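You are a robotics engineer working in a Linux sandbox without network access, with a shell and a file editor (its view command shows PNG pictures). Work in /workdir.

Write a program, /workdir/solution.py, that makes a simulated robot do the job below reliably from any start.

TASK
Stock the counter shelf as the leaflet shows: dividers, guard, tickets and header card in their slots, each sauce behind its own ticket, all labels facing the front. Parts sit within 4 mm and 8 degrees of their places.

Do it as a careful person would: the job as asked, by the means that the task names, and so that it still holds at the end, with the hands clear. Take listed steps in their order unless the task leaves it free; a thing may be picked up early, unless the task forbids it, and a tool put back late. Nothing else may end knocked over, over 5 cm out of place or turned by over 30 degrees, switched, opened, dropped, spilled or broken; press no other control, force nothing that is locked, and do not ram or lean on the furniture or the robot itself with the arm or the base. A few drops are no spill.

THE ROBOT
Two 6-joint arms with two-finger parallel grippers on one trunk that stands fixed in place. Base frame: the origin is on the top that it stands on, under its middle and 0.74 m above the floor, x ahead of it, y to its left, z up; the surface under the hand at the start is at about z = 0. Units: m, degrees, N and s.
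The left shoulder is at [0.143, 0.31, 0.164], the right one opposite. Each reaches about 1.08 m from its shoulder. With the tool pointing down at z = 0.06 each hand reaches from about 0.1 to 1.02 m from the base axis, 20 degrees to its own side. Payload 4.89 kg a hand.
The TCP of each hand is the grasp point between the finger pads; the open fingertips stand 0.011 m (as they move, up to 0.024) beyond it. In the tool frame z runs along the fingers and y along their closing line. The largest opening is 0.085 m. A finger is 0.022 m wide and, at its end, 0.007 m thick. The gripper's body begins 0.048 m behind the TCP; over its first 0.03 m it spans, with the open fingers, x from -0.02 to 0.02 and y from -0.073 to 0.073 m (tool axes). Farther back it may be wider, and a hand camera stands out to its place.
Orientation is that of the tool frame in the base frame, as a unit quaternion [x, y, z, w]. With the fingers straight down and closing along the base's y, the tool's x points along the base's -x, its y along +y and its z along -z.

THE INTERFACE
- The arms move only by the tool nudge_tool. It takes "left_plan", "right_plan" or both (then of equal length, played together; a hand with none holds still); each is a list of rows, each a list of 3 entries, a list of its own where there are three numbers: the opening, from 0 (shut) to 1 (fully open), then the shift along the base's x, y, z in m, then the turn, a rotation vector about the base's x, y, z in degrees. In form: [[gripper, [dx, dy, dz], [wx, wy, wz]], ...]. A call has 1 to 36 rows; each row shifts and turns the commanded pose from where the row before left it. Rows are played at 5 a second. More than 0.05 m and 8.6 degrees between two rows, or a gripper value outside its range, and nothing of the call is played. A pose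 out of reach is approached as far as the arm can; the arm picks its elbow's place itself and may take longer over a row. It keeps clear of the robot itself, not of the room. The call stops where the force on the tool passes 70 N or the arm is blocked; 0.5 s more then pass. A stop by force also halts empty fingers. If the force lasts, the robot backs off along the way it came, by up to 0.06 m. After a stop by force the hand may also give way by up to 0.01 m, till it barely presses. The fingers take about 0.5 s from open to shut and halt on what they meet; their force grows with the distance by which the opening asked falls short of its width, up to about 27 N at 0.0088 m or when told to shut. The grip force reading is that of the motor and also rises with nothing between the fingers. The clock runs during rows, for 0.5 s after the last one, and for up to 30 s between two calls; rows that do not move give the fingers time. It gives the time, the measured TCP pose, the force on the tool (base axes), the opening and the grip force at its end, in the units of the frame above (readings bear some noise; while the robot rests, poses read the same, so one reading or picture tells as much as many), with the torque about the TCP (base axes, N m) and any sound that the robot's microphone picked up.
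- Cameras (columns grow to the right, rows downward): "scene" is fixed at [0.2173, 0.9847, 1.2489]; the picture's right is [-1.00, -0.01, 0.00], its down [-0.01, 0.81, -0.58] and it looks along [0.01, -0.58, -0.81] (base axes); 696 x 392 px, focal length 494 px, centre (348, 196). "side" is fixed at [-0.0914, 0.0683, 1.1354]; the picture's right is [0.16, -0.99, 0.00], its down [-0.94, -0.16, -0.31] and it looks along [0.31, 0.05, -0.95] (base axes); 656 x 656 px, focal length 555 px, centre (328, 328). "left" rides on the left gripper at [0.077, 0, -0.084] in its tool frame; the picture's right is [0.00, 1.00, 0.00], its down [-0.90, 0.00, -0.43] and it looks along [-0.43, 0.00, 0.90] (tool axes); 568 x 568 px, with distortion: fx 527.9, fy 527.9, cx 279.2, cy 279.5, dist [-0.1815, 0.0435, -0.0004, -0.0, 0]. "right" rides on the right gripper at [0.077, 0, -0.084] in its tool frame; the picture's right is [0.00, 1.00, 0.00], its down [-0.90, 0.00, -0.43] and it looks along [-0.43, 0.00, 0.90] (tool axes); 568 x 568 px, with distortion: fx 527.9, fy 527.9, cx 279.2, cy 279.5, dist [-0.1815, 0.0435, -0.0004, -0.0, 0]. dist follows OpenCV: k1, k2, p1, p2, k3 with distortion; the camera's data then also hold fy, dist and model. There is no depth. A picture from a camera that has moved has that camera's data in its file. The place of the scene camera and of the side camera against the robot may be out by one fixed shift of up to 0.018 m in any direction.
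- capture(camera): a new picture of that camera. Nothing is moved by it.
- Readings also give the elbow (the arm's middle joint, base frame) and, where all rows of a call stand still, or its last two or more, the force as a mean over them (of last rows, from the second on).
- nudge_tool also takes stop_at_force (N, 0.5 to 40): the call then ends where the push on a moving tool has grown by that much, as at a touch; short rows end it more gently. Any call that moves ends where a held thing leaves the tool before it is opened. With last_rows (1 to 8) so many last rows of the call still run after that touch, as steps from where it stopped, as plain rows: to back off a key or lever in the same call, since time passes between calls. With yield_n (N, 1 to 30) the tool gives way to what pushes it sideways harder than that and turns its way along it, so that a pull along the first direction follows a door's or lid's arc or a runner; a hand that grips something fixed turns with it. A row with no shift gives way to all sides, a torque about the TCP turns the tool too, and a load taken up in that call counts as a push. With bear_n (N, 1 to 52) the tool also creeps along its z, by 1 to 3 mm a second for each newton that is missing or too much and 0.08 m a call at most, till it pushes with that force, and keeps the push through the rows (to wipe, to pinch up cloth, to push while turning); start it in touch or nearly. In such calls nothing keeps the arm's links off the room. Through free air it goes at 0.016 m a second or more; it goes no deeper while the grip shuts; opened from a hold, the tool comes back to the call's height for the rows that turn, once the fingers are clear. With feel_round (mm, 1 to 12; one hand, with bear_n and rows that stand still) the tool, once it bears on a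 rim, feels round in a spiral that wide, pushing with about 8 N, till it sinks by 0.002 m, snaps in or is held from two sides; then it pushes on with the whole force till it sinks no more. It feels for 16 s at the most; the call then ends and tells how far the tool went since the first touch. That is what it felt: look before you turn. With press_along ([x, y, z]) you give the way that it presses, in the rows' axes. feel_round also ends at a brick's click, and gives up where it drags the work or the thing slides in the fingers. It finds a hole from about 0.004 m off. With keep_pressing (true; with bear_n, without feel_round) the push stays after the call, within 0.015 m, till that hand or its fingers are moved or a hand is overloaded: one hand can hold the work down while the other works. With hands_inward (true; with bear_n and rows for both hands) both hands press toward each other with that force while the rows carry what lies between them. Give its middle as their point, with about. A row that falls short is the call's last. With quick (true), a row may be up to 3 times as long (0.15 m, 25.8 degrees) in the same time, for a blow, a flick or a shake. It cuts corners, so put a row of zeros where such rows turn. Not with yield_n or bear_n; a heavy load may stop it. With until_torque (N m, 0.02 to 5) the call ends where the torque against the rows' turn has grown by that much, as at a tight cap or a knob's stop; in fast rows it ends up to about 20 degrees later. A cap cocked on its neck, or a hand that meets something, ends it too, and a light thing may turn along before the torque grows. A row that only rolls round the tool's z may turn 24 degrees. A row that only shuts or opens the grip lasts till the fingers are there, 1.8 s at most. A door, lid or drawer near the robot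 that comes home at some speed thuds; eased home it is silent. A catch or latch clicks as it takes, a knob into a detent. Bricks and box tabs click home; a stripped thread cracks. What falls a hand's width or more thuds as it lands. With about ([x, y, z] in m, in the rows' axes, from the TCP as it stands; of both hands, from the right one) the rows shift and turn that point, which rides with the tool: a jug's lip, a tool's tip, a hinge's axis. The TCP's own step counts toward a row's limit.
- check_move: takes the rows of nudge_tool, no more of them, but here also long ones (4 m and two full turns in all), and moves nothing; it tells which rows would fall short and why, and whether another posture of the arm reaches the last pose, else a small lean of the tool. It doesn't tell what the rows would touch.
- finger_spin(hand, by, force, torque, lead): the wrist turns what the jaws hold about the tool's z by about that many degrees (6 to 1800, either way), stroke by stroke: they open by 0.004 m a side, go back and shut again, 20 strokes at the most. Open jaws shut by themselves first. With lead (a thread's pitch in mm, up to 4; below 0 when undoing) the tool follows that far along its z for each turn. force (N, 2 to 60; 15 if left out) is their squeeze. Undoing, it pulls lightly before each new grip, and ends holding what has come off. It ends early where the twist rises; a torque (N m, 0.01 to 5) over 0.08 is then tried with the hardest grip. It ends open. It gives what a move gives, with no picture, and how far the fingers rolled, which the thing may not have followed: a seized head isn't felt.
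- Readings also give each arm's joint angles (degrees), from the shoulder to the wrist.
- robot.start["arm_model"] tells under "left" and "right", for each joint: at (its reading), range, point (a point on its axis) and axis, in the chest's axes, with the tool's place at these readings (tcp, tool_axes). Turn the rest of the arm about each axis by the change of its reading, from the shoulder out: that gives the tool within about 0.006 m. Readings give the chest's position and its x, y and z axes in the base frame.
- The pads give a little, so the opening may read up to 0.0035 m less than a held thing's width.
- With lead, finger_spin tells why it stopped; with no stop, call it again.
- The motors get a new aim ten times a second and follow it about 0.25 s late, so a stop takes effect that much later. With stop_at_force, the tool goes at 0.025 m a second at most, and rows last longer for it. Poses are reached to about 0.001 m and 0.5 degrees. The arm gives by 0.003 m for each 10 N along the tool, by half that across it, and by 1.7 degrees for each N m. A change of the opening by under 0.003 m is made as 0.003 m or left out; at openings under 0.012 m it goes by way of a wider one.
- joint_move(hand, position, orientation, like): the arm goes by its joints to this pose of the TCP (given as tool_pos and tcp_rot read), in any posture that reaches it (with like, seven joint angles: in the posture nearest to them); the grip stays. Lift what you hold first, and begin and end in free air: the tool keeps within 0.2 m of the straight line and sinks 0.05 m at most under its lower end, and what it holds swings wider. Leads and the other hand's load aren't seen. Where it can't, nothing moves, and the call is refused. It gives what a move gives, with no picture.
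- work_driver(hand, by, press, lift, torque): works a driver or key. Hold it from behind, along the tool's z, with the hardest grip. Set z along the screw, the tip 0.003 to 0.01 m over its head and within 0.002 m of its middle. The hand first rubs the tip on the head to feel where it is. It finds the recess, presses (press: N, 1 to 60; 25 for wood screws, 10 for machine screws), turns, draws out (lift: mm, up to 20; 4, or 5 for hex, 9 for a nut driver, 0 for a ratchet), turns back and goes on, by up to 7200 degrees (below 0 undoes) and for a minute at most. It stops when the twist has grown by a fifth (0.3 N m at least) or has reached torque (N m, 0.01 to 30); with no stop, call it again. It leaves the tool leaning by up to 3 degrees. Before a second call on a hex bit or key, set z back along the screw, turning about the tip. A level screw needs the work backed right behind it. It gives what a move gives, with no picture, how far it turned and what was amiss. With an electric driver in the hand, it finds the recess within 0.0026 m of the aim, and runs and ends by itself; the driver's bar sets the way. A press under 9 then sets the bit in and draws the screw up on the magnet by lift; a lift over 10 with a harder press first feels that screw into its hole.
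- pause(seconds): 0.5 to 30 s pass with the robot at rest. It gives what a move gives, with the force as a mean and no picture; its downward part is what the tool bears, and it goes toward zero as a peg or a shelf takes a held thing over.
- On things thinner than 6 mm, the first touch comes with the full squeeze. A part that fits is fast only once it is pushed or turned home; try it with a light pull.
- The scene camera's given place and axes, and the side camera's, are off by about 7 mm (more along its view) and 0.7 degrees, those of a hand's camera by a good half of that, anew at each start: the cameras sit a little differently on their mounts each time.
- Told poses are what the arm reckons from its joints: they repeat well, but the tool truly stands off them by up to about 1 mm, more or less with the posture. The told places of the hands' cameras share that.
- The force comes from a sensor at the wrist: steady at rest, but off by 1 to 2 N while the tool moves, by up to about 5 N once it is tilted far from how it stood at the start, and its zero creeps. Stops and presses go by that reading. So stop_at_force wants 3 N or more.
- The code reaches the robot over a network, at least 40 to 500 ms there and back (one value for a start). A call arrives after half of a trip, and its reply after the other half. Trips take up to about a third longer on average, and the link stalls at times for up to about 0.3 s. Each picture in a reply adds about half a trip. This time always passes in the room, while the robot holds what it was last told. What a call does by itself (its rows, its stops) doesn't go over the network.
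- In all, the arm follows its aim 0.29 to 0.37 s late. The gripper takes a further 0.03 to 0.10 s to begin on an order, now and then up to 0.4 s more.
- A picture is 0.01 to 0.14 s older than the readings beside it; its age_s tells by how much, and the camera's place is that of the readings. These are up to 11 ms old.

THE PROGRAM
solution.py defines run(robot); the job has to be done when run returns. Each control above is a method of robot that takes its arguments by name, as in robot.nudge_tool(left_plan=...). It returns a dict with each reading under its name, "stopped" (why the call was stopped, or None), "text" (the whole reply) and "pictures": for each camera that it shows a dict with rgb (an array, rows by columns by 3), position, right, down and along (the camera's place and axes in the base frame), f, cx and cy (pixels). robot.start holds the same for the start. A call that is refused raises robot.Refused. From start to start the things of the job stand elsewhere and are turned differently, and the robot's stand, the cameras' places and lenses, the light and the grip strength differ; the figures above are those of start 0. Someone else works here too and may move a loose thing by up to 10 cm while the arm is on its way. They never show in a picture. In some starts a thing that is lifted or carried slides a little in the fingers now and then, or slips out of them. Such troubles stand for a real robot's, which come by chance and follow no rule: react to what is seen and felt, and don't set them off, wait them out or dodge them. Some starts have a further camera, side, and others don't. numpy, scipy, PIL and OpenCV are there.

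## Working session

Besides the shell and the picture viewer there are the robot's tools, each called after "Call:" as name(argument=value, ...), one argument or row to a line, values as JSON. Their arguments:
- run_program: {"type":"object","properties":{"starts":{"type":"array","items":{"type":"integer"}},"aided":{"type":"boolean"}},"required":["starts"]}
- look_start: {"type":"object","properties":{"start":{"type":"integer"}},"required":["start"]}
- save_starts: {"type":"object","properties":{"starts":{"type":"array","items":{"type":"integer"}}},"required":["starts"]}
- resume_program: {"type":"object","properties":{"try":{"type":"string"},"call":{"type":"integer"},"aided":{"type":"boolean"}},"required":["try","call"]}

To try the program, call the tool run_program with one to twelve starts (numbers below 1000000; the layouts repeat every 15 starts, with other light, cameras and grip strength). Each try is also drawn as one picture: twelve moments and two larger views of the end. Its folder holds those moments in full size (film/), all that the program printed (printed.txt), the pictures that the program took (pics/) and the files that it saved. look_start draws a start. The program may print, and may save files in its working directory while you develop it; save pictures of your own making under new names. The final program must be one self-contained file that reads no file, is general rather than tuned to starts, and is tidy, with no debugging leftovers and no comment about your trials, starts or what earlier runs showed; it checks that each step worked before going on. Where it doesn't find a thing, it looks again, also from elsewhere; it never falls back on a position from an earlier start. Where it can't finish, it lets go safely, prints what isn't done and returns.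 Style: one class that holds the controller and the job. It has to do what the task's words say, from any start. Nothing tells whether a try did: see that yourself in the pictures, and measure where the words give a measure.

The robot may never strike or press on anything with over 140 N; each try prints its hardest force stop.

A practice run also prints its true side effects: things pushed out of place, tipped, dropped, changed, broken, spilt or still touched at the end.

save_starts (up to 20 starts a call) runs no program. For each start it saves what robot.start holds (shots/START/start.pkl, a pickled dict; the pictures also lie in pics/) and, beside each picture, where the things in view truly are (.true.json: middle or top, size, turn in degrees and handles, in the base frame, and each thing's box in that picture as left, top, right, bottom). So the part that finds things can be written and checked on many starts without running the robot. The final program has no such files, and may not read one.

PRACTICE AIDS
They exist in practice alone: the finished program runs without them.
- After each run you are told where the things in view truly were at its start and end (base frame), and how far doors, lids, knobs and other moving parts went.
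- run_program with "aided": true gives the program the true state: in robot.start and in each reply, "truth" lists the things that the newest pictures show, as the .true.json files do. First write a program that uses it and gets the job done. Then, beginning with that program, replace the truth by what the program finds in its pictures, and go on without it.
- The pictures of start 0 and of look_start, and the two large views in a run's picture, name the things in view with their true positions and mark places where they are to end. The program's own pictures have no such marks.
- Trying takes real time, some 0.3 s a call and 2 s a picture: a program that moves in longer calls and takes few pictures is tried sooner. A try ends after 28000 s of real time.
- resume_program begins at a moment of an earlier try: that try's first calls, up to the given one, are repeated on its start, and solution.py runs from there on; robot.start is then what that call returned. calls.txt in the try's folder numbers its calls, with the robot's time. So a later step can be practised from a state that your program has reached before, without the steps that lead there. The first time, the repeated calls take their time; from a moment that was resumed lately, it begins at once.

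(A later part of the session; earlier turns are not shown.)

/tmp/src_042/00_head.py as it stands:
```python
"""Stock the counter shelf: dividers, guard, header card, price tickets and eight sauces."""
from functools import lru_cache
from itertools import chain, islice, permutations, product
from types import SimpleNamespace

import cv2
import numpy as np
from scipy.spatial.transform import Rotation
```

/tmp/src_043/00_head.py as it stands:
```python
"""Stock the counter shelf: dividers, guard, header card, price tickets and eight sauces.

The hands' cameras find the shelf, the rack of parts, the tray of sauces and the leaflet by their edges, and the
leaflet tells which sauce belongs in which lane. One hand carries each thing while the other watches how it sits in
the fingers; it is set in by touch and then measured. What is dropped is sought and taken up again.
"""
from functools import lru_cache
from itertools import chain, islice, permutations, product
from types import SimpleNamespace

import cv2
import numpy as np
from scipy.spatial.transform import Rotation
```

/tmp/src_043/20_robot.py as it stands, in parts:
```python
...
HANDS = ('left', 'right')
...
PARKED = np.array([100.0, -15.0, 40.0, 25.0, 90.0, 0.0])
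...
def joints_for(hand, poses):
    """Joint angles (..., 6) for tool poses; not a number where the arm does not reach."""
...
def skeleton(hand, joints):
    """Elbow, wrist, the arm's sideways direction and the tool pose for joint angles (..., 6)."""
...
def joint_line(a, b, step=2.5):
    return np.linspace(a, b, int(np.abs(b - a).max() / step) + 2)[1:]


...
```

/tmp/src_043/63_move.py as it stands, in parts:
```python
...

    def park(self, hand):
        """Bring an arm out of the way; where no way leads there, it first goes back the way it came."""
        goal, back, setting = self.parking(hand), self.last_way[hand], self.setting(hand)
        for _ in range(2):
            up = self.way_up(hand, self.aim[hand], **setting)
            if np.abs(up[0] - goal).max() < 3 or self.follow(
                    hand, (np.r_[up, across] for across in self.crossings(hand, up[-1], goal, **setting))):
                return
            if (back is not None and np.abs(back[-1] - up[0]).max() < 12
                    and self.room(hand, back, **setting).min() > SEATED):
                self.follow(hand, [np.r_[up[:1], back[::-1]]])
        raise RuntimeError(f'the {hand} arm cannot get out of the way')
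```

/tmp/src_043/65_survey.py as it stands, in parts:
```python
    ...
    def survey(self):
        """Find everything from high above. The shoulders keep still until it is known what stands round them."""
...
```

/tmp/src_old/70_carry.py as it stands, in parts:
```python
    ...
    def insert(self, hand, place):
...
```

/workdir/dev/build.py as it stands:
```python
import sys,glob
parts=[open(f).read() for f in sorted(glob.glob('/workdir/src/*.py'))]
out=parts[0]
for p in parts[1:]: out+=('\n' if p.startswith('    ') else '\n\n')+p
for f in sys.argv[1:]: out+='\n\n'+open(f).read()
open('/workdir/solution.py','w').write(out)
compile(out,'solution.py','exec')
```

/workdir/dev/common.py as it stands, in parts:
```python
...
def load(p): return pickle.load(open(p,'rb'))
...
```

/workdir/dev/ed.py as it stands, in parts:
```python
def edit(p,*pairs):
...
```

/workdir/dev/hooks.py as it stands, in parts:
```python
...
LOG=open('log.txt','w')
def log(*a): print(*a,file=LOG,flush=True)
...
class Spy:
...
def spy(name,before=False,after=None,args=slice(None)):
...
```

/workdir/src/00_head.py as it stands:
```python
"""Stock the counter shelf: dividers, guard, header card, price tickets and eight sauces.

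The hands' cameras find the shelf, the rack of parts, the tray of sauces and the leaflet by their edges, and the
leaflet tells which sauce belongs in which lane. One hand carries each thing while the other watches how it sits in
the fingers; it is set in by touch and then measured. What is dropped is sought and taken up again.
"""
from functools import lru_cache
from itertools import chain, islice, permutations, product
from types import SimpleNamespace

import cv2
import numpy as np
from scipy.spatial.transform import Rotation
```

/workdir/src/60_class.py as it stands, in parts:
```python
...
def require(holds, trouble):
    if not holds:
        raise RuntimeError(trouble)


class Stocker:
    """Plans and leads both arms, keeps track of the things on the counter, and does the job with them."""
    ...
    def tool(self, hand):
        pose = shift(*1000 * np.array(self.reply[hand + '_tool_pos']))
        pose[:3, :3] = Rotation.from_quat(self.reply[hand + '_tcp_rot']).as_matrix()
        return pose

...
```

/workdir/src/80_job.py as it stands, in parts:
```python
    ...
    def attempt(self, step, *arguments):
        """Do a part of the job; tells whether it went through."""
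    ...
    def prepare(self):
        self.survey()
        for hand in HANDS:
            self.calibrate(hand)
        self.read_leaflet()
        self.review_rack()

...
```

```bash
cd /workdir; cat > /tmp/d.py <<'E'
import pickle,glob,os,numpy as np
for f in sorted(glob.glob('/workdir/shots/*/start.pkl'),key=lambda f:int(f.split('/')[-2])):
    d=pickle.load(open(f,'rb'));n=int(f.split('/')[-2]);print(n,n%15,np.delete(d['left_joint angles'],2).round(),np.round(d['left_tool_pos'],2),np.delete(d['right_joint angles'],2).round(),np.round(d['right_tool_pos'],2))
E
python3 /tmp/d.py
```

```text
0 0 [-37. -27. 101.  74.  90. -37.] [0.37 0.48 0.41] [  0.  -4. 105. 101.  90.   0.] [ 0.51 -0.28  0.27]
1 1 [-1. -4. 95. 92. 90. -1.] [0.53 0.29 0.33] [12.  2. 85. 87. 90. 12.] [ 0.53 -0.18  0.37]
2 2 [-31. -17. 107.  90.  90. -31.] [0.44 0.49 0.33] [14. -1. 93. 92. 90. 14.] [ 0.5  -0.17  0.33]
3 3 [ -3. -12. 104.  92.  90.  -3.] [0.47 0.31 0.32] [24. 16. 72. 88. 90. 24.] [ 0.56 -0.05  0.34]
4 4 [-89. -18. 107.  89.  90. -89.] [0.2  0.78 0.33] [27. 19. 72. 92. 90. 27.] [ 0.56 -0.02  0.31]
5 5 [ 5. 10. 82. 92. 90.  5.] [0.61 0.24 0.33] [ 0. -9. 95. 86. 90.  0.] [ 0.48 -0.28  0.37]
6 6 [10.  1. 84. 85. 90. 10.] [0.52 0.2  0.38] [ 0. -5. 90. 85. 90.  0.] [ 0.51 -0.28  0.38]
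7 7 [22. 13. 73. 86. 90. 22.] [0.56 0.08 0.36] [ 0. -5. 92. 87. 90.  0.] [ 0.51 -0.28  0.36]
8 8 [11.  1. 84. 85. 90. 11.] [0.53 0.19 0.38] [11.  1. 88. 89. 90. 11.] [ 0.53 -0.19  0.35]
9 9 [10.  0. 93. 93. 90. 10.] [0.52 0.2  0.32] [ 6.  6. 88. 94. 90.  6.] [ 0.58 -0.23  0.32]
10 10 [29. 22. 63. 84. 90. 29.] [ 0.56 -0.01  0.36] [-91. -18. 103.  84.  90. -91.] [ 0.19 -0.78  0.36]
11 11 [ 4. -5. 99. 94. 90.  4.] [0.5  0.25 0.32] [17.  8. 80. 88. 90. 17.] [ 0.55 -0.13  0.35]
12 12 [ 5. -5. 91. 86. 90.  5.] [0.5  0.25 0.37] [ 9.  6. 83. 89. 90.  9.] [ 0.57 -0.21  0.35]
13 13 [38.  4. 81. 85. 90. 38.] [ 0.39 -0.    0.38] [-91. -19. 105.  87.  90. -91.] [ 0.19 -0.78  0.35]
14 14 [-14.  -5.  96.  91.  90. -14.] [0.54 0.4  0.34] [25.  3. 80. 83. 90. 25.] [ 0.47 -0.08  0.4 ]
15 0 [-45. -12. 104.  92.  90. -45.] [0.44 0.61 0.33] [ 0. -5. 98. 93. 90.  0.] [ 0.51 -0.28  0.32]
16 1 [ -3. -12.  99.  87.  90.  -3.] [0.47 0.31 0.36] [21. -1. 87. 86. 90. 21.] [ 0.46 -0.12  0.38]
17 2 [-30.  -2.  86.  84.  90. -30.] [0.54 0.54 0.38] [14. -0. 85. 84. 90. 14.] [ 0.5  -0.17  0.38]
18 3 [-22.   1.  81.  82.  90. -22.] [0.57 0.48 0.4 ] [25. 17. 68. 85. 90. 25.] [ 0.56 -0.04  0.36]
19 4 [-26.   4.  82.  86.  90. -26.] [0.59 0.53 0.38] [30.  9. 70. 79. 90. 30.] [ 0.47 -0.03  0.42]
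77 2 [160. -75.  82.   7.  90. 160.] [0.26 0.64 0.42] [14. -0. 94. 94. 90. 14.] [ 0.5  -0.17  0.32]
1001 11 [-10.   8.  81.  88.  90. -10.] [0.62 0.38 0.36] [18. -5. 84. 80. 90. 18.] [ 0.45 -0.16  0.42]
1002 12 [19. -3. 84. 81. 90. 19.] [0.45 0.14 0.41] [ 8. -1. 93. 92. 90.  8.] [ 0.52 -0.22  0.33]
1003 13 [31. 10. 72. 83. 90. 31.] [0.47 0.01 0.39] [-92. -20. 107.  87.  90. -92.] [ 0.18 -0.77  0.34]
1004 14 [-5. -3. 91. 88. 90. -5.] [0.54 0.33 0.36] [13.  4. 79. 83. 90. 14.] [ 0.54 -0.17  0.39]
1005 0 [-45.  -9.  88.  79.  90. -45.] [0.45 0.62 0.42] [  0.  -4. 105. 101.  90.   0.] [ 0.51 -0.28  0.27]
1006 1 [-7.  1. 91. 92. 90. -7.] [0.57 0.35 0.33] [10.  1. 91. 92. 90. 10.] [ 0.53 -0.2   0.33]
1007 2 [-30. -15.  96.  80.  90. -30.] [0.45 0.49 0.4 ] [ 14.   0. 101. 101.  90.  14.] [ 0.5  -0.17  0.27]
1008 3 [-12. -18.  95.  77.  90. -12.] [0.43 0.36 0.41] [23. 14. 71. 86. 90. 23.] [ 0.56 -0.06  0.36]
1009 4 [-19.  -2.  86.  84.  90. -18.] [0.55 0.44 0.39] [25. 17. 72. 89. 90. 25.] [ 0.56 -0.04  0.34]
1010 5 [12.  2. 90. 92. 90. 12.] [0.53 0.18 0.33] [ 5. -4. 85. 81. 90.  5.] [ 0.5  -0.25  0.41]
1011 6 [-1. -2. 94. 92. 90. -1.] [0.54 0.29 0.33] [ 0. -5. 97. 92. 90.  0.] [ 0.51 -0.28  0.33]
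1012 7 [22. 13. 77. 90. 90. 22.] [0.56 0.08 0.34] [ 0. -5. 96. 91. 90.  0.] [ 0.51 -0.28  0.34]
1013 8 [12.  2. 87. 89. 90. 12.] [0.53 0.19 0.35] [ 9.  6. 87. 93. 90.  9.] [ 0.57 -0.21  0.32]
1014 9 [ 7. -2. 83. 81. 90.  7.] [0.51 0.23 0.41] [10.  0. 82. 82. 90. 10.] [ 0.52 -0.21  0.4 ]
1015 10 [28. 21. 63. 84. 90. 29.] [ 0.56 -0.    0.36] [-92. -19. 106.  87.  90. -92.] [ 0.18 -0.77  0.34]
1022 2 [-24. -17. 103.  86.  90. -24.] [0.45 0.45 0.36] [14. -1. 89. 88. 90. 14.] [ 0.5  -0.17  0.36]
1037 2 [-40. -12. 105.  93.  90. -40.] [0.45 0.58 0.32] [14. -0. 95. 94. 90. 14.] [ 0.5  -0.17  0.32]
1052 2 [-35. -16.  96.  79.  90. -35.] [0.44 0.52 0.4 ] [ 14.   0. 101. 101.  90.  14.] [ 0.5  -0.17  0.27]
1067 2 [-31.  -3.  86.  83.  90. -31.] [0.53 0.54 0.4 ] [ 14.   0. 101. 101.  90.  14.] [ 0.5  -0.17  0.27]
```

```bash
cd /workdir; python3 - <<'E'
import pickle
d=pickle.load(open('/workdir/shots/77/start.pkl','rb'))
for j in d['arm_model']['left']['joints'] if 'joints' in d['arm_model']['left'] else [d['arm_model']['left']]: print(j)
E
cd dev; python3 - <<'E'
from ed import edit
edit('63_move.py',('''    def park(self, hand):''','''    def unfold(self, hand):
        """An arm may stand in another of the postures that reach its pose: bring it upright in the usual one."""
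        def usual():
            return np.allclose(joints_for(hand, self.tool(hand)), self.joints(hand), atol=8)

        if usual():
            return
        now = self.joints(hand)
        for joints in joint_line(now, np.r_[np.clip(now[0], -160, 160), PARKED[1:]], 40):
            pose = skeleton(hand, joints)[3]
            with suppress(self.robot.Refused):
                self.reply = self.robot.joint_move(hand=hand, position=(pose[:3, 3] / 1000).tolist(),
                                                   orientation=Rotation.from_matrix(pose[:3, :3]).as_quat().tolist(),
                                                   like=np.insert(joints, 2, 0).tolist())
        self.aim[hand], self.last_way[hand] = self.tool(hand), None
        require(usual(), f'the {hand} arm cannot be unfolded')

    def park(self, hand):'''))
edit('00_head.py',('from functools import','from contextlib import suppress\nfrom functools import'))
edit('80_job.py',('''        self.survey()
        for hand in HANDS:
''','''        self.survey()
        for hand in HANDS:
            self.unfold(hand)
        for hand in HANDS:
'''))
E
cat > hooks_short.py <<'E'
# stop after prepare; some starts are first put into another posture
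_g=Spy.__getattr__
def _ga(s,k):
    f=_g(s,k)
    if k!='joint_move': return f
    def g(**a):
        try: o=f(**a)
        except Exception as e: log('  joint_move refused',np.round(a['like']),e);raise
        log('  joint_move',np.round(a['like']),o[a['hand']+'_joint angles'],o['stopped'],o['text'][:200].replace('\n',' | '));return o
    return g
Spy.__getattr__=_ga
spy('unfold',True,lambda S,h:f'{S.joints(h)}')
def run(robot):
    S=Stocker(Spy(robot))
    try:
        S.attempt(S.prepare)
    except Exception: traceback.print_exc(file=LOG);LOG.flush();print(traceback.format_exc()[-600:])
E
cd ..; python3 dev/build.py dev/hooks.py dev/hooks_short.py
```

```text
{'at': [159.54, -74.99, 0.0, 82.08, 7.1, 90.01, 159.62], 'range': [[-170.0, 170.0], [-95.0, 112.0], [0.0, 0.0], [2.0, 164.0], [-66.0, 273.0], [-170.0, 170.0], [-175.0, 175.0]], 'point': [[0.06, 0.42, 0.0], [0.0118, 0.5493, 0.0], [0.0118, 0.5493, 0.0], [0.4422, 0.57, 0.1101], [0.3968, 0.5531, 0.4991], [0.3524, 0.6721, 0.4991], [0.2587, 0.6371, 0.3992]], 'axis': [[0.0, 0.0, -1.0], [0.3495, -0.9369, 0.0], [0.0, 0.0, 0.0], [0.3495, -0.9369, 0.0], [-0.3495, 0.9369, 0.0], [-0.9369, -0.3495, 0.0001], [0.0001, 0.0003, 1.0]], 'slides': [False, False, False, False, False, False, False], 'tcp': [0.2587, 0.6371, 0.2571], 'tool_axes': [[-1.0, -0.0014, 0.0001], [-0.0014, 1.0, -0.0003], [-0.0001, -0.0003, -1.0]]}
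```

Call:
run_program(
  starts=[77],
)

```text
start 77: the program ran to its end; ended at 156 s after 88 calls; force stops 0; side effects: none; picture: runs/046_start77/film.png
truly, at the start (base frame, m): shelf divider middle [0.252, -0.125, 0.032], turned -1.0 degrees; shelf divider middle [0.251, -0.173, 0.032], turned -1.0 degrees; shelf divider middle [0.25, -0.221, 0.032], turned -1.0 degrees; front guard middle [0.204, -0.319, 0.022], turned -1.0 degrees; header card middle [0.204, -0.274, 0.046], turned -1.0 degrees; peanut butter price ticket middle [0.07, -0.212, 0.028], turned -91.0 degrees; sesame paste price ticket middle [0.132, -0.213, 0.028], turned -91.0 degrees; hot pot dip price ticket middle [0.072, -0.134, 0.028], turned -91.0 degrees; oyster sauce price ticket middle [0.134, -0.135, 0.028], turned -91.0 degrees; small sesame paste jar middle [0.312, 0.565, 0.044], turned -66.0 degrees; small peanut butter jar middle [0.278, 0.495, 0.044], turned -151.0 degrees; small hot pot dip jar middle [0.244, 0.425, 0.052], turned -41.0 degrees; small peanut butter jar middle [0.382, 0.531, 0.044], turned 164.0 degrees; small sesame paste jar middle [0.348, 0.461, 0.044], turned -136.0 degrees; small hot pot dip jar middle [0.314, 0.391, 0.052], turned -101.0 degrees; small oyster sauce bottle middle [0.418, 0.427, 0.063], turned -171.0 degrees
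truly, at the end (base frame, m): shelf divider middle [0.252, -0.125, 0.032], turned -1.0 degrees; shelf divider middle [0.251, -0.173, 0.032], turned -1.0 degrees; shelf divider middle [0.25, -0.221, 0.032], turned -1.0 degrees; front guard middle [0.204, -0.319, 0.022], turned -1.0 degrees; header card middle [0.204, -0.274, 0.046], turned -1.0 degrees; peanut butter price ticket middle [0.07, -0.212, 0.028], turned -91.0 degrees; sesame paste price ticket middle [0.132, -0.213, 0.028], turned -91.0 degrees; hot pot dip price ticket middle [0.072, -0.134, 0.028], turned -91.0 degrees; oyster sauce price ticket middle [0.134, -0.135, 0.028], turned -91.0 degrees; small sesame paste jar middle [0.312, 0.565, 0.044], turned -66.0 degrees; small peanut butter jar middle [0.278, 0.495, 0.044], turned -151.0 degrees; small hot pot dip jar middle [0.244, 0.425, 0.052], turned -41.0 degrees; small peanut butter jar middle [0.382, 0.531, 0.044], turned 164.0 degrees; small sesame paste jar middle [0.348, 0.461, 0.044], turned -136.0 degrees; small hot pot dip jar middle [0.314, 0.391, 0.052], turned -101.0 degrees; small oyster sauce bottle middle [0.418, 0.427, 0.063], turned -171.0 degrees
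```

```bash
cd /workdir; grep -n -A70 '> unfold left' runs/046_start77/log.txt | cut -c1-240 | grep -v '< refit'
```

```text
51:> unfold left t 38.6 call 34
52-  joint_move [148. -48.   0.  50.   5. 106.  80.] [147.8, -47.9, 0.0, 50.3, 5.1, 106.3, 79.3] None t: 55.6 | left_tool_pos: [0.1839, 0.5761, 0.6134] | left_tcp_rot: [0.554, 0.82, -0.079, 0.12] | left_contact_force: [-0.3, 0.0, 0.0] | lef
53-  joint_move [148. -31.   0.  45.  15.  98.  40.] [146.8, -31.5, 0.0, 45.0, 14.9, 98.2, 38.7] None t: 57.3 | left_tool_pos: [0.0257, 0.5168, 0.6702] | left_tcp_rot: [0.807, 0.586, -0.014, 0.071] | left_contact_force: [0.1, -0.5, 0.1] | l
54-  joint_move [148. -15.   0.  40.  25.  90.   0.] [148.4, -14.7, 0.0, 39.7, 24.8, 90.2, 0.5] None t: 58.9 | left_tool_pos: [-0.1434, 0.4511, 0.688] | left_tcp_rot: [0.961, 0.277, 0.001, 0.002] | left_contact_force: [0.3, 0.1, -0.8] | lef
55-< unfold left = None [148.4 -14.7  39.7  24.8  90.2   0.5]
56-> unfold right t 58.9 call 37
57-< unfold right = None [ 14.4 -11.8  71.9  64.8  95.1  45.2]
58-> calibrate left t 58.9 call 37
59- play r n22 t64 [ -99.  -290.   687.8] err [ 0.3 -0.   0.1] [-0.24 -0.1  -0.02] F [-1.1  0.  -0.8] T [0.0, -0.13, -0.02] op 85.1/0   
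60- play l n67 t80 [308.5  61.  283.3] err [ 0.4 -0.6 -0.5] [ 0.14 -0.21 -0.15] F [-0.2  0.   0.3] T [0.0, -0.03, 0.0] op 85.1/0   
61-< face left [274.11 120.62  60.19] 340 [134.99] = True 
62-pic 10 left t 79.9 call 43
63- play l n13 t84 [270.2 165.9 170.4] err [ 0.6 -0.5  0.2] [-0.2  -0.3  -0.26] F [ 0.2 -0.2  0.5] T [0.03, 0.02, 0.01] op 85.1/0   
64-< face left [274.12 180.62  60.19] 215 [74.99] = True 
65-pic 11 left t 83.8 call 46
66- play l n14 t88 [222.4 120.6 247.2] err [ 0.3  0.4 -0.2] [-0.34 -0.23 -0.33] F [-0.2 -0.1 -0.1] T [0.02, -0.03, -0.01] op 85.1/0   
67-< face left [274.11 120.62  60.19] 300 [-0.01] = True 
68-pic 12 left t 88.0 call 49
69- play l n16 t92 [270.2  75.3 170.4] err [ 0.7 -0.2 -0. ] [-0.06  0.48 -0.13] F [0.  0.3 0.5] T [-0.05, 0.0, 0.01] op 85.1/0   
70-< face left [274.09  60.62  60.19] 215 [-75.01] = True 
71-pic 13 left t 92.5 call 52
72- play l n16 t97 [322.8 169.3 283.3] err [0.7 0.5 0.3] [-0.03  0.36 -0.32] F [ 0.1 -0.2 -0.1] T [0.01, -0.02, 0.0] op 85.1/0   
73-< face left [274.11 120.62  60.19] 340 [-135.01] = True 
74-pic 14 left t 97.1 call 55
75-< calibrate left = None [ 1.35  5.58 -5.12 -0.34 -0.53 -0.44] shelf [289.3 120.7   0.1   0. ]
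76-> calibrate right t 97.1 call 55
77- play l n22 t104 [-99.  290.  687.8] err [ 1.1  0.4 -0.1] [-0.15  0.18 -0.14] F [-0.2 -0.4  0.1] T [0.05, -0.04, 0.0] op 85.1/0   
78- play r n52 t116 [323.   72.  283.3] err [ 0.3 -0.1  0.1] [-0.04 -0.11  0.08] F [-0.8  0.5  0.7] T [-0.09, -0.13, -0.01] op 85.1/0   
79-< face right [274.3  120.7   60.13] 340 [135.00] = True 
80-pic 15 right t 115.9 call 61
81- play r n15 t120 [270.4 166.  170.4] err [0.2 0.1 0.1] [ 0.14 -0.18  0.05] F [-0.7  0.4  0.2] T [-0.07, -0.08, 0.0] op 85.1/0   
82-< face right [274.3  180.7   60.15] 215 [75.00] = True 
83-pic 16 right t 120.2 call 64
84- play r n16 t125 [222.6 120.7 247.1] err [ 0.4 -0.  -0. ] [-0.23 -0.11  0.34] F [-0.2  0.2 -0.7] T [-0.06, -0.01, -0.01] op 85.1/0   
85-< face right [274.3  120.7   60.13] 300 [0.00] = True 
86-pic 17 right t 124.8 call 67
87- play r n15 t129 [270.4  75.4 170.3] err [ 0.1  0.2 -0.6] [-0.02  0.16  0.37] F [-0.6  0.5  0.1] T [-0.08, -0.09, -0.01] op 85.1/0   
88-< face right [274.3  60.7  60.1] 215 [-75.00] = True 
89-pic 18 right t 129.1 call 70
90- play r n9 t132 [292.1 187.2 283.3] err [ 0.4  0.2 -1. ] [0.09 0.07 0.05] F [-0.4  0.1  0.1] T [-0.02, -0.04, -0.02] op 85.1/0   
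91-< face right [274.3  120.7   60.13] 340 [-135.00] = True 
92-pic 19 right t 132.3 call 73
93-< calibrate right = None [ 0.51  2.27  8.53  0.16 -0.24  0.32] shelf [287.3 120.8   0.2  -0.1]
94-> read_leaflet t 132.3 call 73
95- play r n29 t140 [ 371.9 -323.7  199.6] err [ 0.4  0.2 -0.5] [ 0.04  0.25 -0.06] F [-1.2 -0.4 -0.3] T [0.05, -0.18, 0.05] op 85.1/0   
96-< face right [ 453.15 -341.18   69.08] 260 [-12.17] = True 
97-pic 20 right t 139.9 call 76
99-< read_leaflet = None ['divider', 'header', 'guard', 'peanut ticket', 'peanut', 'sesame ticket', 'sesame', 'hot pot ticket', 'hot pot', 'oyster ticket', 'oyster']
100-> review_rack t 139.9 call 76
101- play r n11 t143 [ 132.7 -219.5  245. ] err [-0.1 -0.4 -0.7] [-0.1  -0.15  0.05] F [ 0.6  0.2 -0.1] T [-0.01, 0.1, 0.0] op 85.1/0   
102-< face right [ 206.92 -220.19   34.  ] 330 [-90.51] = True 
103-pic 21 right t 143.4 call 79
104- play r n4 t146 [ 132.7 -219.5  245. ] err [-0.  -0.5 -0.7] [-0.1  -0.15  0.05] F [ 0.3  0.1 -0.1] T [-0.01, 0.06, 0.0] op 85.1/0   
105-< face right [ 206.92 -220.19   34.  ] 330 [-0.51] = True 
106-pic 22 right t 145.6 call 82
107- play r n21 t151 [ 206.6 -256.6  254.6] err [-0.5  0.1 -0.7] [0.1  0.14 0.1 ] F [-0.3  0.2 -0.5] T [-0.04, -0.05, -0.01] op 85.1/0   
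108-< face right [ 206.92 -220.19   34.  ] 330 [89.49] = True 
109-pic 23 right t 151.1 call 85
110- play r n19 t156 [ 281.1 -220.9  245. ] err [ 0.1 -0.  -0.5] [ 0.1  -0.19 -0.06] F [-0.4  0.3  0.1] T [-0.07, -0.06, -0.02] op 85.1/0   
111-< face right [ 206.92 -220.19   34.  ] 330 [179.49] = True 
112-pic 24 right t 156.2 call 88
115-< measure [v21,v22,v23,v24] divider = 0.95 [ 249.5 -220.8    8.2   -1. ] 
118-< measure [v21,v22,v23,v24] divider = 0.87 [ 250.2 -172.4    8.1   -1. ] 
121-< measure [v21,v22,v23,v24] divider = 0.86 [ 251.  -124.3    8.1   -1. ] 
```

View /workdir/runs/046_start77/film.png

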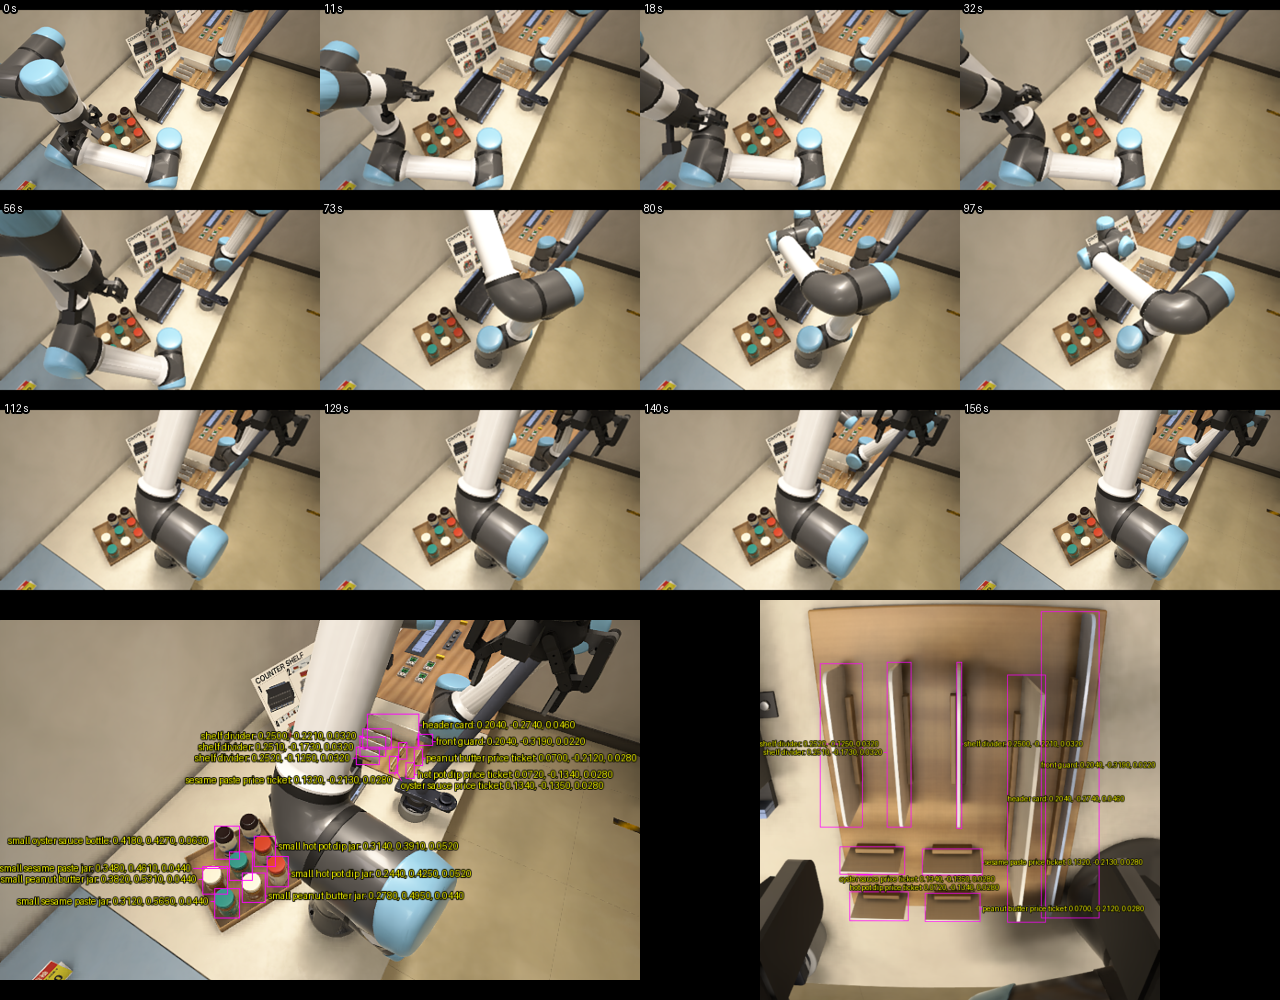

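Call:
save_starts(
  starts=[1082,1097,1112,1127,1142,1157,1172,1187,1202,1217,1020,1035,1050,1065,1080,1024,1039,1054,1069,1084],
)

```text
shots/1082: start.pkl, pics/000_scene.true.json, pics/000_right.true.json, pics/000_left.true.json, pics/000_side.true.json
shots/1097: start.pkl, pics/000_scene.true.json, pics/000_right.true.json, pics/000_left.true.json, pics/000_side.true.json
shots/1112: start.pkl, pics/000_scene.true.json, pics/000_right.true.json, pics/000_left.true.json, pics/000_side.true.json
shots/1127: start.pkl, pics/000_scene.true.json, pics/000_right.true.json, pics/000_left.true.json, pics/000_side.true.json
shots/1142: start.pkl, pics/000_scene.true.json, pics/000_right.true.json, pics/000_left.true.json, pics/000_side.true.json
shots/1157: start.pkl, pics/000_scene.true.json, pics/000_right.true.json, pics/000_left.true.json, pics/000_side.true.json
shots/1172: start.pkl, pics/000_scene.true.json, pics/000_right.true.json, pics/000_left.true.json, pics/000_side.true.json
shots/1187: start.pkl, pics/000_scene.true.json, pics/000_right.true.json, pics/000_left.true.json, pics/000_side.true.json
shots/1202: start.pkl, pics/000_scene.true.json, pics/000_right.true.json, pics/000_left.true.json, pics/000_side.true.json
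shots/1217: start.pkl, pics/000_scene.true.json, pics/000_right.true.json, pics/000_left.true.json, pics/000_side.true.json
shots/1020: start.pkl, pics/000_scene.true.json, pics/000_right.true.json, pics/000_left.true.json, pics/000_side.true.json
shots/1035: start.pkl, pics/000_scene.true.json, pics/000_right.true.json, pics/000_left.true.json, pics/000_side.true.json
shots/1050: start.pkl, pics/000_scene.true.json, pics/000_right.true.json, pics/000_left.true.json, pics/000_side.true.json
shots/1065: start.pkl, pics/000_scene.true.json, pics/000_right.true.json, pics/000_left.true.json, pics/000_side.true.json
shots/1080: start.pkl, pics/000_scene.true.json, pics/000_right.true.json, pics/000_left.true.json, pics/000_side.true.json
shots/1024: start.pkl, pics/000_scene.true.json, pics/000_right.true.json, pics/000_left.true.json, pics/000_side.true.json
shots/1039: start.pkl, pics/000_scene.true.json, pics/000_right.true.json, pics/000_left.true.json, pics/000_side.true.json
shots/1054: start.pkl, pics/000_scene.true.json, pics/000_right.true.json, pics/000_left.true.json, pics/000_side.true.json
shots/1069: start.pkl, pics/000_scene.true.json, pics/000_right.true.json, pics/000_left.true.json, pics/000_side.true.json
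shots/1084: start.pkl, pics/000_scene.true.json, pics/000_right.true.json, pics/000_left.true.json, pics/000_side.true.json
```

Call:
save_starts(
  starts=[1030,1045,1060,1075,1090,1105,1018,1033,1048,1063,1078,1093,1095,1110,1125,1140,1099,1114,1129,1144],
)

```text
shots/1030: start.pkl, pics/000_scene.true.json, pics/000_right.true.json, pics/000_left.true.json, pics/000_side.true.json
shots/1045: start.pkl, pics/000_scene.true.json, pics/000_right.true.json, pics/000_left.true.json, pics/000_side.true.json
shots/1060: start.pkl, pics/000_scene.true.json, pics/000_right.true.json, pics/000_left.true.json, pics/000_side.true.json
shots/1075: start.pkl, pics/000_scene.true.json, pics/000_right.true.json, pics/000_left.true.json, pics/000_side.true.json
shots/1090: start.pkl, pics/000_scene.true.json, pics/000_right.true.json, pics/000_left.true.json, pics/000_side.true.json
shots/1105: start.pkl, pics/000_scene.true.json, pics/000_right.true.json, pics/000_left.true.json, pics/000_side.true.json
shots/1018: start.pkl, pics/000_scene.true.json, pics/000_right.true.json, pics/000_left.true.json, pics/000_side.true.json
shots/1033: start.pkl, pics/000_scene.true.json, pics/000_right.true.json, pics/000_left.true.json, pics/000_side.true.json
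shots/1048: start.pkl, pics/000_scene.true.json, pics/000_right.true.json, pics/000_left.true.json, pics/000_side.true.json
shots/1063: start.pkl, pics/000_scene.true.json, pics/000_right.true.json, pics/000_left.true.json, pics/000_side.true.json
shots/1078: start.pkl, pics/000_scene.true.json, pics/000_right.true.json, pics/000_left.true.json, pics/000_side.true.json
shots/1093: start.pkl, pics/000_scene.true.json, pics/000_right.true.json, pics/000_left.true.json, pics/000_side.true.json
shots/1095: start.pkl, pics/000_scene.true.json, pics/000_right.true.json, pics/000_left.true.json, pics/000_side.true.json
shots/1110: start.pkl, pics/000_scene.true.json, pics/000_right.true.json, pics/000_left.true.json, pics/000_side.true.json
shots/1125: start.pkl, pics/000_scene.true.json, pics/000_right.true.json, pics/000_left.true.json, pics/000_side.true.json
shots/1140: start.pkl, pics/000_scene.true.json, pics/000_right.true.json, pics/000_left.true.json, pics/000_side.true.json
shots/1099: start.pkl, pics/000_scene.true.json, pics/000_right.true.json, pics/000_left.true.json, pics/000_side.true.json
shots/1114: start.pkl, pics/000_scene.true.json, pics/000_right.true.json, pics/000_left.true.json, pics/000_side.true.json
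shots/1129: start.pkl, pics/000_scene.true.json, pics/000_right.true.json, pics/000_left.true.json, pics/000_side.true.json
shots/1144: start.pkl, pics/000_scene.true.json, pics/000_right.true.json, pics/000_left.true.json, pics/000_side.true.json
```

Call:
save_starts(
  starts=[2001,2002,2003,2004,2005,2006,2007,2008,2009,2010,2011,2012,2013,2014,2015,2027,2042,2057,2072,2087],
)

```text
shots/2001: start.pkl, pics/000_scene.true.json, pics/000_right.true.json, pics/000_left.true.json, pics/000_side.true.json
shots/2002: start.pkl, pics/000_scene.true.json, pics/000_right.true.json, pics/000_left.true.json, pics/000_side.true.json
shots/2003: start.pkl, pics/000_scene.true.json, pics/000_right.true.json, pics/000_left.true.json, pics/000_side.true.json
shots/2004: start.pkl, pics/000_scene.true.json, pics/000_right.true.json, pics/000_left.true.json, pics/000_side.true.json
shots/2005: start.pkl, pics/000_scene.true.json, pics/000_right.true.json, pics/000_left.true.json, pics/000_side.true.json
shots/2006: start.pkl, pics/000_scene.true.json, pics/000_right.true.json, pics/000_left.true.json, pics/000_side.true.json
shots/2007: start.pkl, pics/000_scene.true.json, pics/000_right.true.json, pics/000_left.true.json, pics/000_side.true.json
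shots/2008: start.pkl, pics/000_scene.true.json, pics/000_right.true.json, pics/000_left.true.json, pics/000_side.true.json
shots/2009: start.pkl, pics/000_scene.true.json, pics/000_right.true.json, pics/000_left.true.json, pics/000_side.true.json
shots/2010: start.pkl, pics/000_scene.true.json, pics/000_right.true.json, pics/000_left.true.json, pics/000_side.true.json
shots/2011: start.pkl, pics/000_scene.true.json, pics/000_right.true.json, pics/000_left.true.json, pics/000_side.true.json
shots/2012: start.pkl, pics/000_scene.true.json, pics/000_right.true.json, pics/000_left.true.json, pics/000_side.true.json
shots/2013: start.pkl, pics/000_scene.true.json, pics/000_right.true.json, pics/000_left.true.json, pics/000_side.true.json
shots/2014: start.pkl, pics/000_scene.true.json, pics/000_right.true.json, pics/000_left.true.json, pics/000_side.true.json
shots/2015: start.pkl, pics/000_scene.true.json, pics/000_right.true.json, pics/000_left.true.json, pics/000_side.true.json
shots/2027: start.pkl, pics/000_scene.true.json, pics/000_right.true.json, pics/000_left.true.json, pics/000_side.true.json
shots/2042: start.pkl, pics/000_scene.true.json, pics/000_right.true.json, pics/000_left.true.json, pics/000_side.true.json
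shots/2057: start.pkl, pics/000_scene.true.json, pics/000_right.true.json, pics/000_left.true.json, pics/000_side.true.json
shots/2072: start.pkl, pics/000_scene.true.json, pics/000_right.true.json, pics/000_left.true.json, pics/000_side.true.json
shots/2087: start.pkl, pics/000_scene.true.json, pics/000_right.true.json, pics/000_left.true.json, pics/000_side.true.json
```

```bash
cd /workdir; cat > /tmp/d.py <<'E'
import pickle,glob,os,numpy as np,collections
R=collections.defaultdict(list)
for f in sorted(glob.glob('/workdir/shots/*/start.pkl'),key=lambda f:int(f.split('/')[-2])):
    d=pickle.load(open(f,'rb'));n=int(f.split('/')[-2])
    for h in('left','right'):
        q=np.delete(d[h+'_joint angles'],2)
        R[n%15,h].append((n,*q.round()[:3].astype(int)))
        if abs(q[0])>60 or q[1]<-28 or abs(q[4]-90)>2 or q[2]>115: print(n,n%15,h,q.round(),np.round(d[h+'_tool_pos'],2))
print({k:(len(v),np.min(v,0)[1],np.max(v,0)[1]) for k,v in sorted(R.items())})
E
python3 /tmp/d.py | sed 's/np.int64//g'
```

```text
4 4 left [-89. -18. 107.  89.  90. -89.] [0.2  0.78 0.33]
10 10 right [-91. -18. 103.  84.  90. -91.] [ 0.19 -0.78  0.36]
13 13 right [-91. -19. 105.  87.  90. -91.] [ 0.19 -0.78  0.35]
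77 2 left [160. -75.  82.   7.  90. 160.] [0.26 0.64 0.42]
1003 13 right [-92. -20. 107.  87.  90. -92.] [ 0.18 -0.77  0.34]
1015 10 right [-92. -19. 106.  87.  90. -92.] [ 0.18 -0.77  0.34]
1018 13 right [-90. -18. 106.  88.  90. -90.] [ 0.19 -0.78  0.34]
1030 10 right [-93. -20. 108.  88.  90. -93.] [ 0.18 -0.77  0.33]
1033 13 right [-93. -20. 110.  90.  90. -93.] [ 0.18 -0.77  0.32]
1045 10 right [-82.   3.  90.  94.  90. -82.] [ 0.26 -0.91  0.32]
1048 13 right [-91. -18.  96.  78.  90. -91.] [ 0.19 -0.78  0.41]
1060 10 right [-94. -20. 110.  90.  90. -94.] [ 0.17 -0.77  0.32]
1063 13 right [-88. -16. 106.  89.  90. -88.] [ 0.21 -0.79  0.33]
1075 10 right [-92. -19. 104.  84.  90. -92.] [ 0.18 -0.78  0.36]
1078 13 right [-92. -19. 103.  84.  90. -92.] [ 0.18 -0.77  0.36]
1084 4 left [-88. -17.  99.  82.  90. -88.] [0.21 0.78 0.38]
1090 10 right [-89. -17.  98.  82.  90. -89.] [ 0.2  -0.78  0.38]
1105 10 right [-88. -15.  92.  77.  90. -88.] [ 0.21 -0.79  0.42]
1114 4 left [-88. -18. 108.  90.  90. -88.] [0.2  0.78 0.33]
2002 7 right [-78.   6.  95. 101.  90. -78.] [ 0.3  -0.91  0.27]
2005 10 right [-91. -18.  97.  79.  90. -91.] [ 0.19 -0.78  0.4 ]
2008 13 right [-91. -19. 106.  87.  90. -91.] [ 0.19 -0.78  0.34]
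2010 0 left [141. -62.  71.   9.  90. 141.] [0.14 0.66 0.51]
{(0, 'left'): (13, (-45), (141)), (0, 'right'): (13, (0), (0)), (1, 'left'): (4, (-7), (-1)), (1, 'right'): (4, (10), (21)), (2, 'left'): (24, (-46), (160)), (2, 'right'): (24, (14), (14)), (3, 'left'): (4, (-22), (-3)), (3, 'right'): (4, (22), (25)), (4, 'left'): (13, (-89), (-10)), (4, 'right'): (13, (22), (34)), (5, 'left'): (3, (5), (12)), (5, 'right'): (3, (0), (5)), (6, 'left'): (3, (-1), (10)), (6, 'right'): (3, (0), (0)), (7, 'left'): (3, (22), (31)), (7, 'right'): (3, (-78), (0)), (8, 'left'): (3, (11), (14)), (8, 'right'): (3, (9), (11)), (9, 'left'): (3, (7), (11)), (9, 'right'): (3, (-2), (10)), (10, 'left'): (9, (23), (34)), (10, 'right'): (9, (-94), (-82)), (11, 'left'): (3, (-10), (4)), (11, 'right'): (3, (10), (18)), (12, 'left'): (3, (5), (19)), (12, 'right'): (3, (3), (9)), (13, 'left'): (9, (24), (40)), (13, 'right'): (9, (-93), (-18)), (14, 'left'): (3, (-14), (-5)), (14, 'right'): (3, (13), (25))}
```

```bash
cd /workdir; python3 dev/build.py dev/hooks.py
```

```text
(no output)
```

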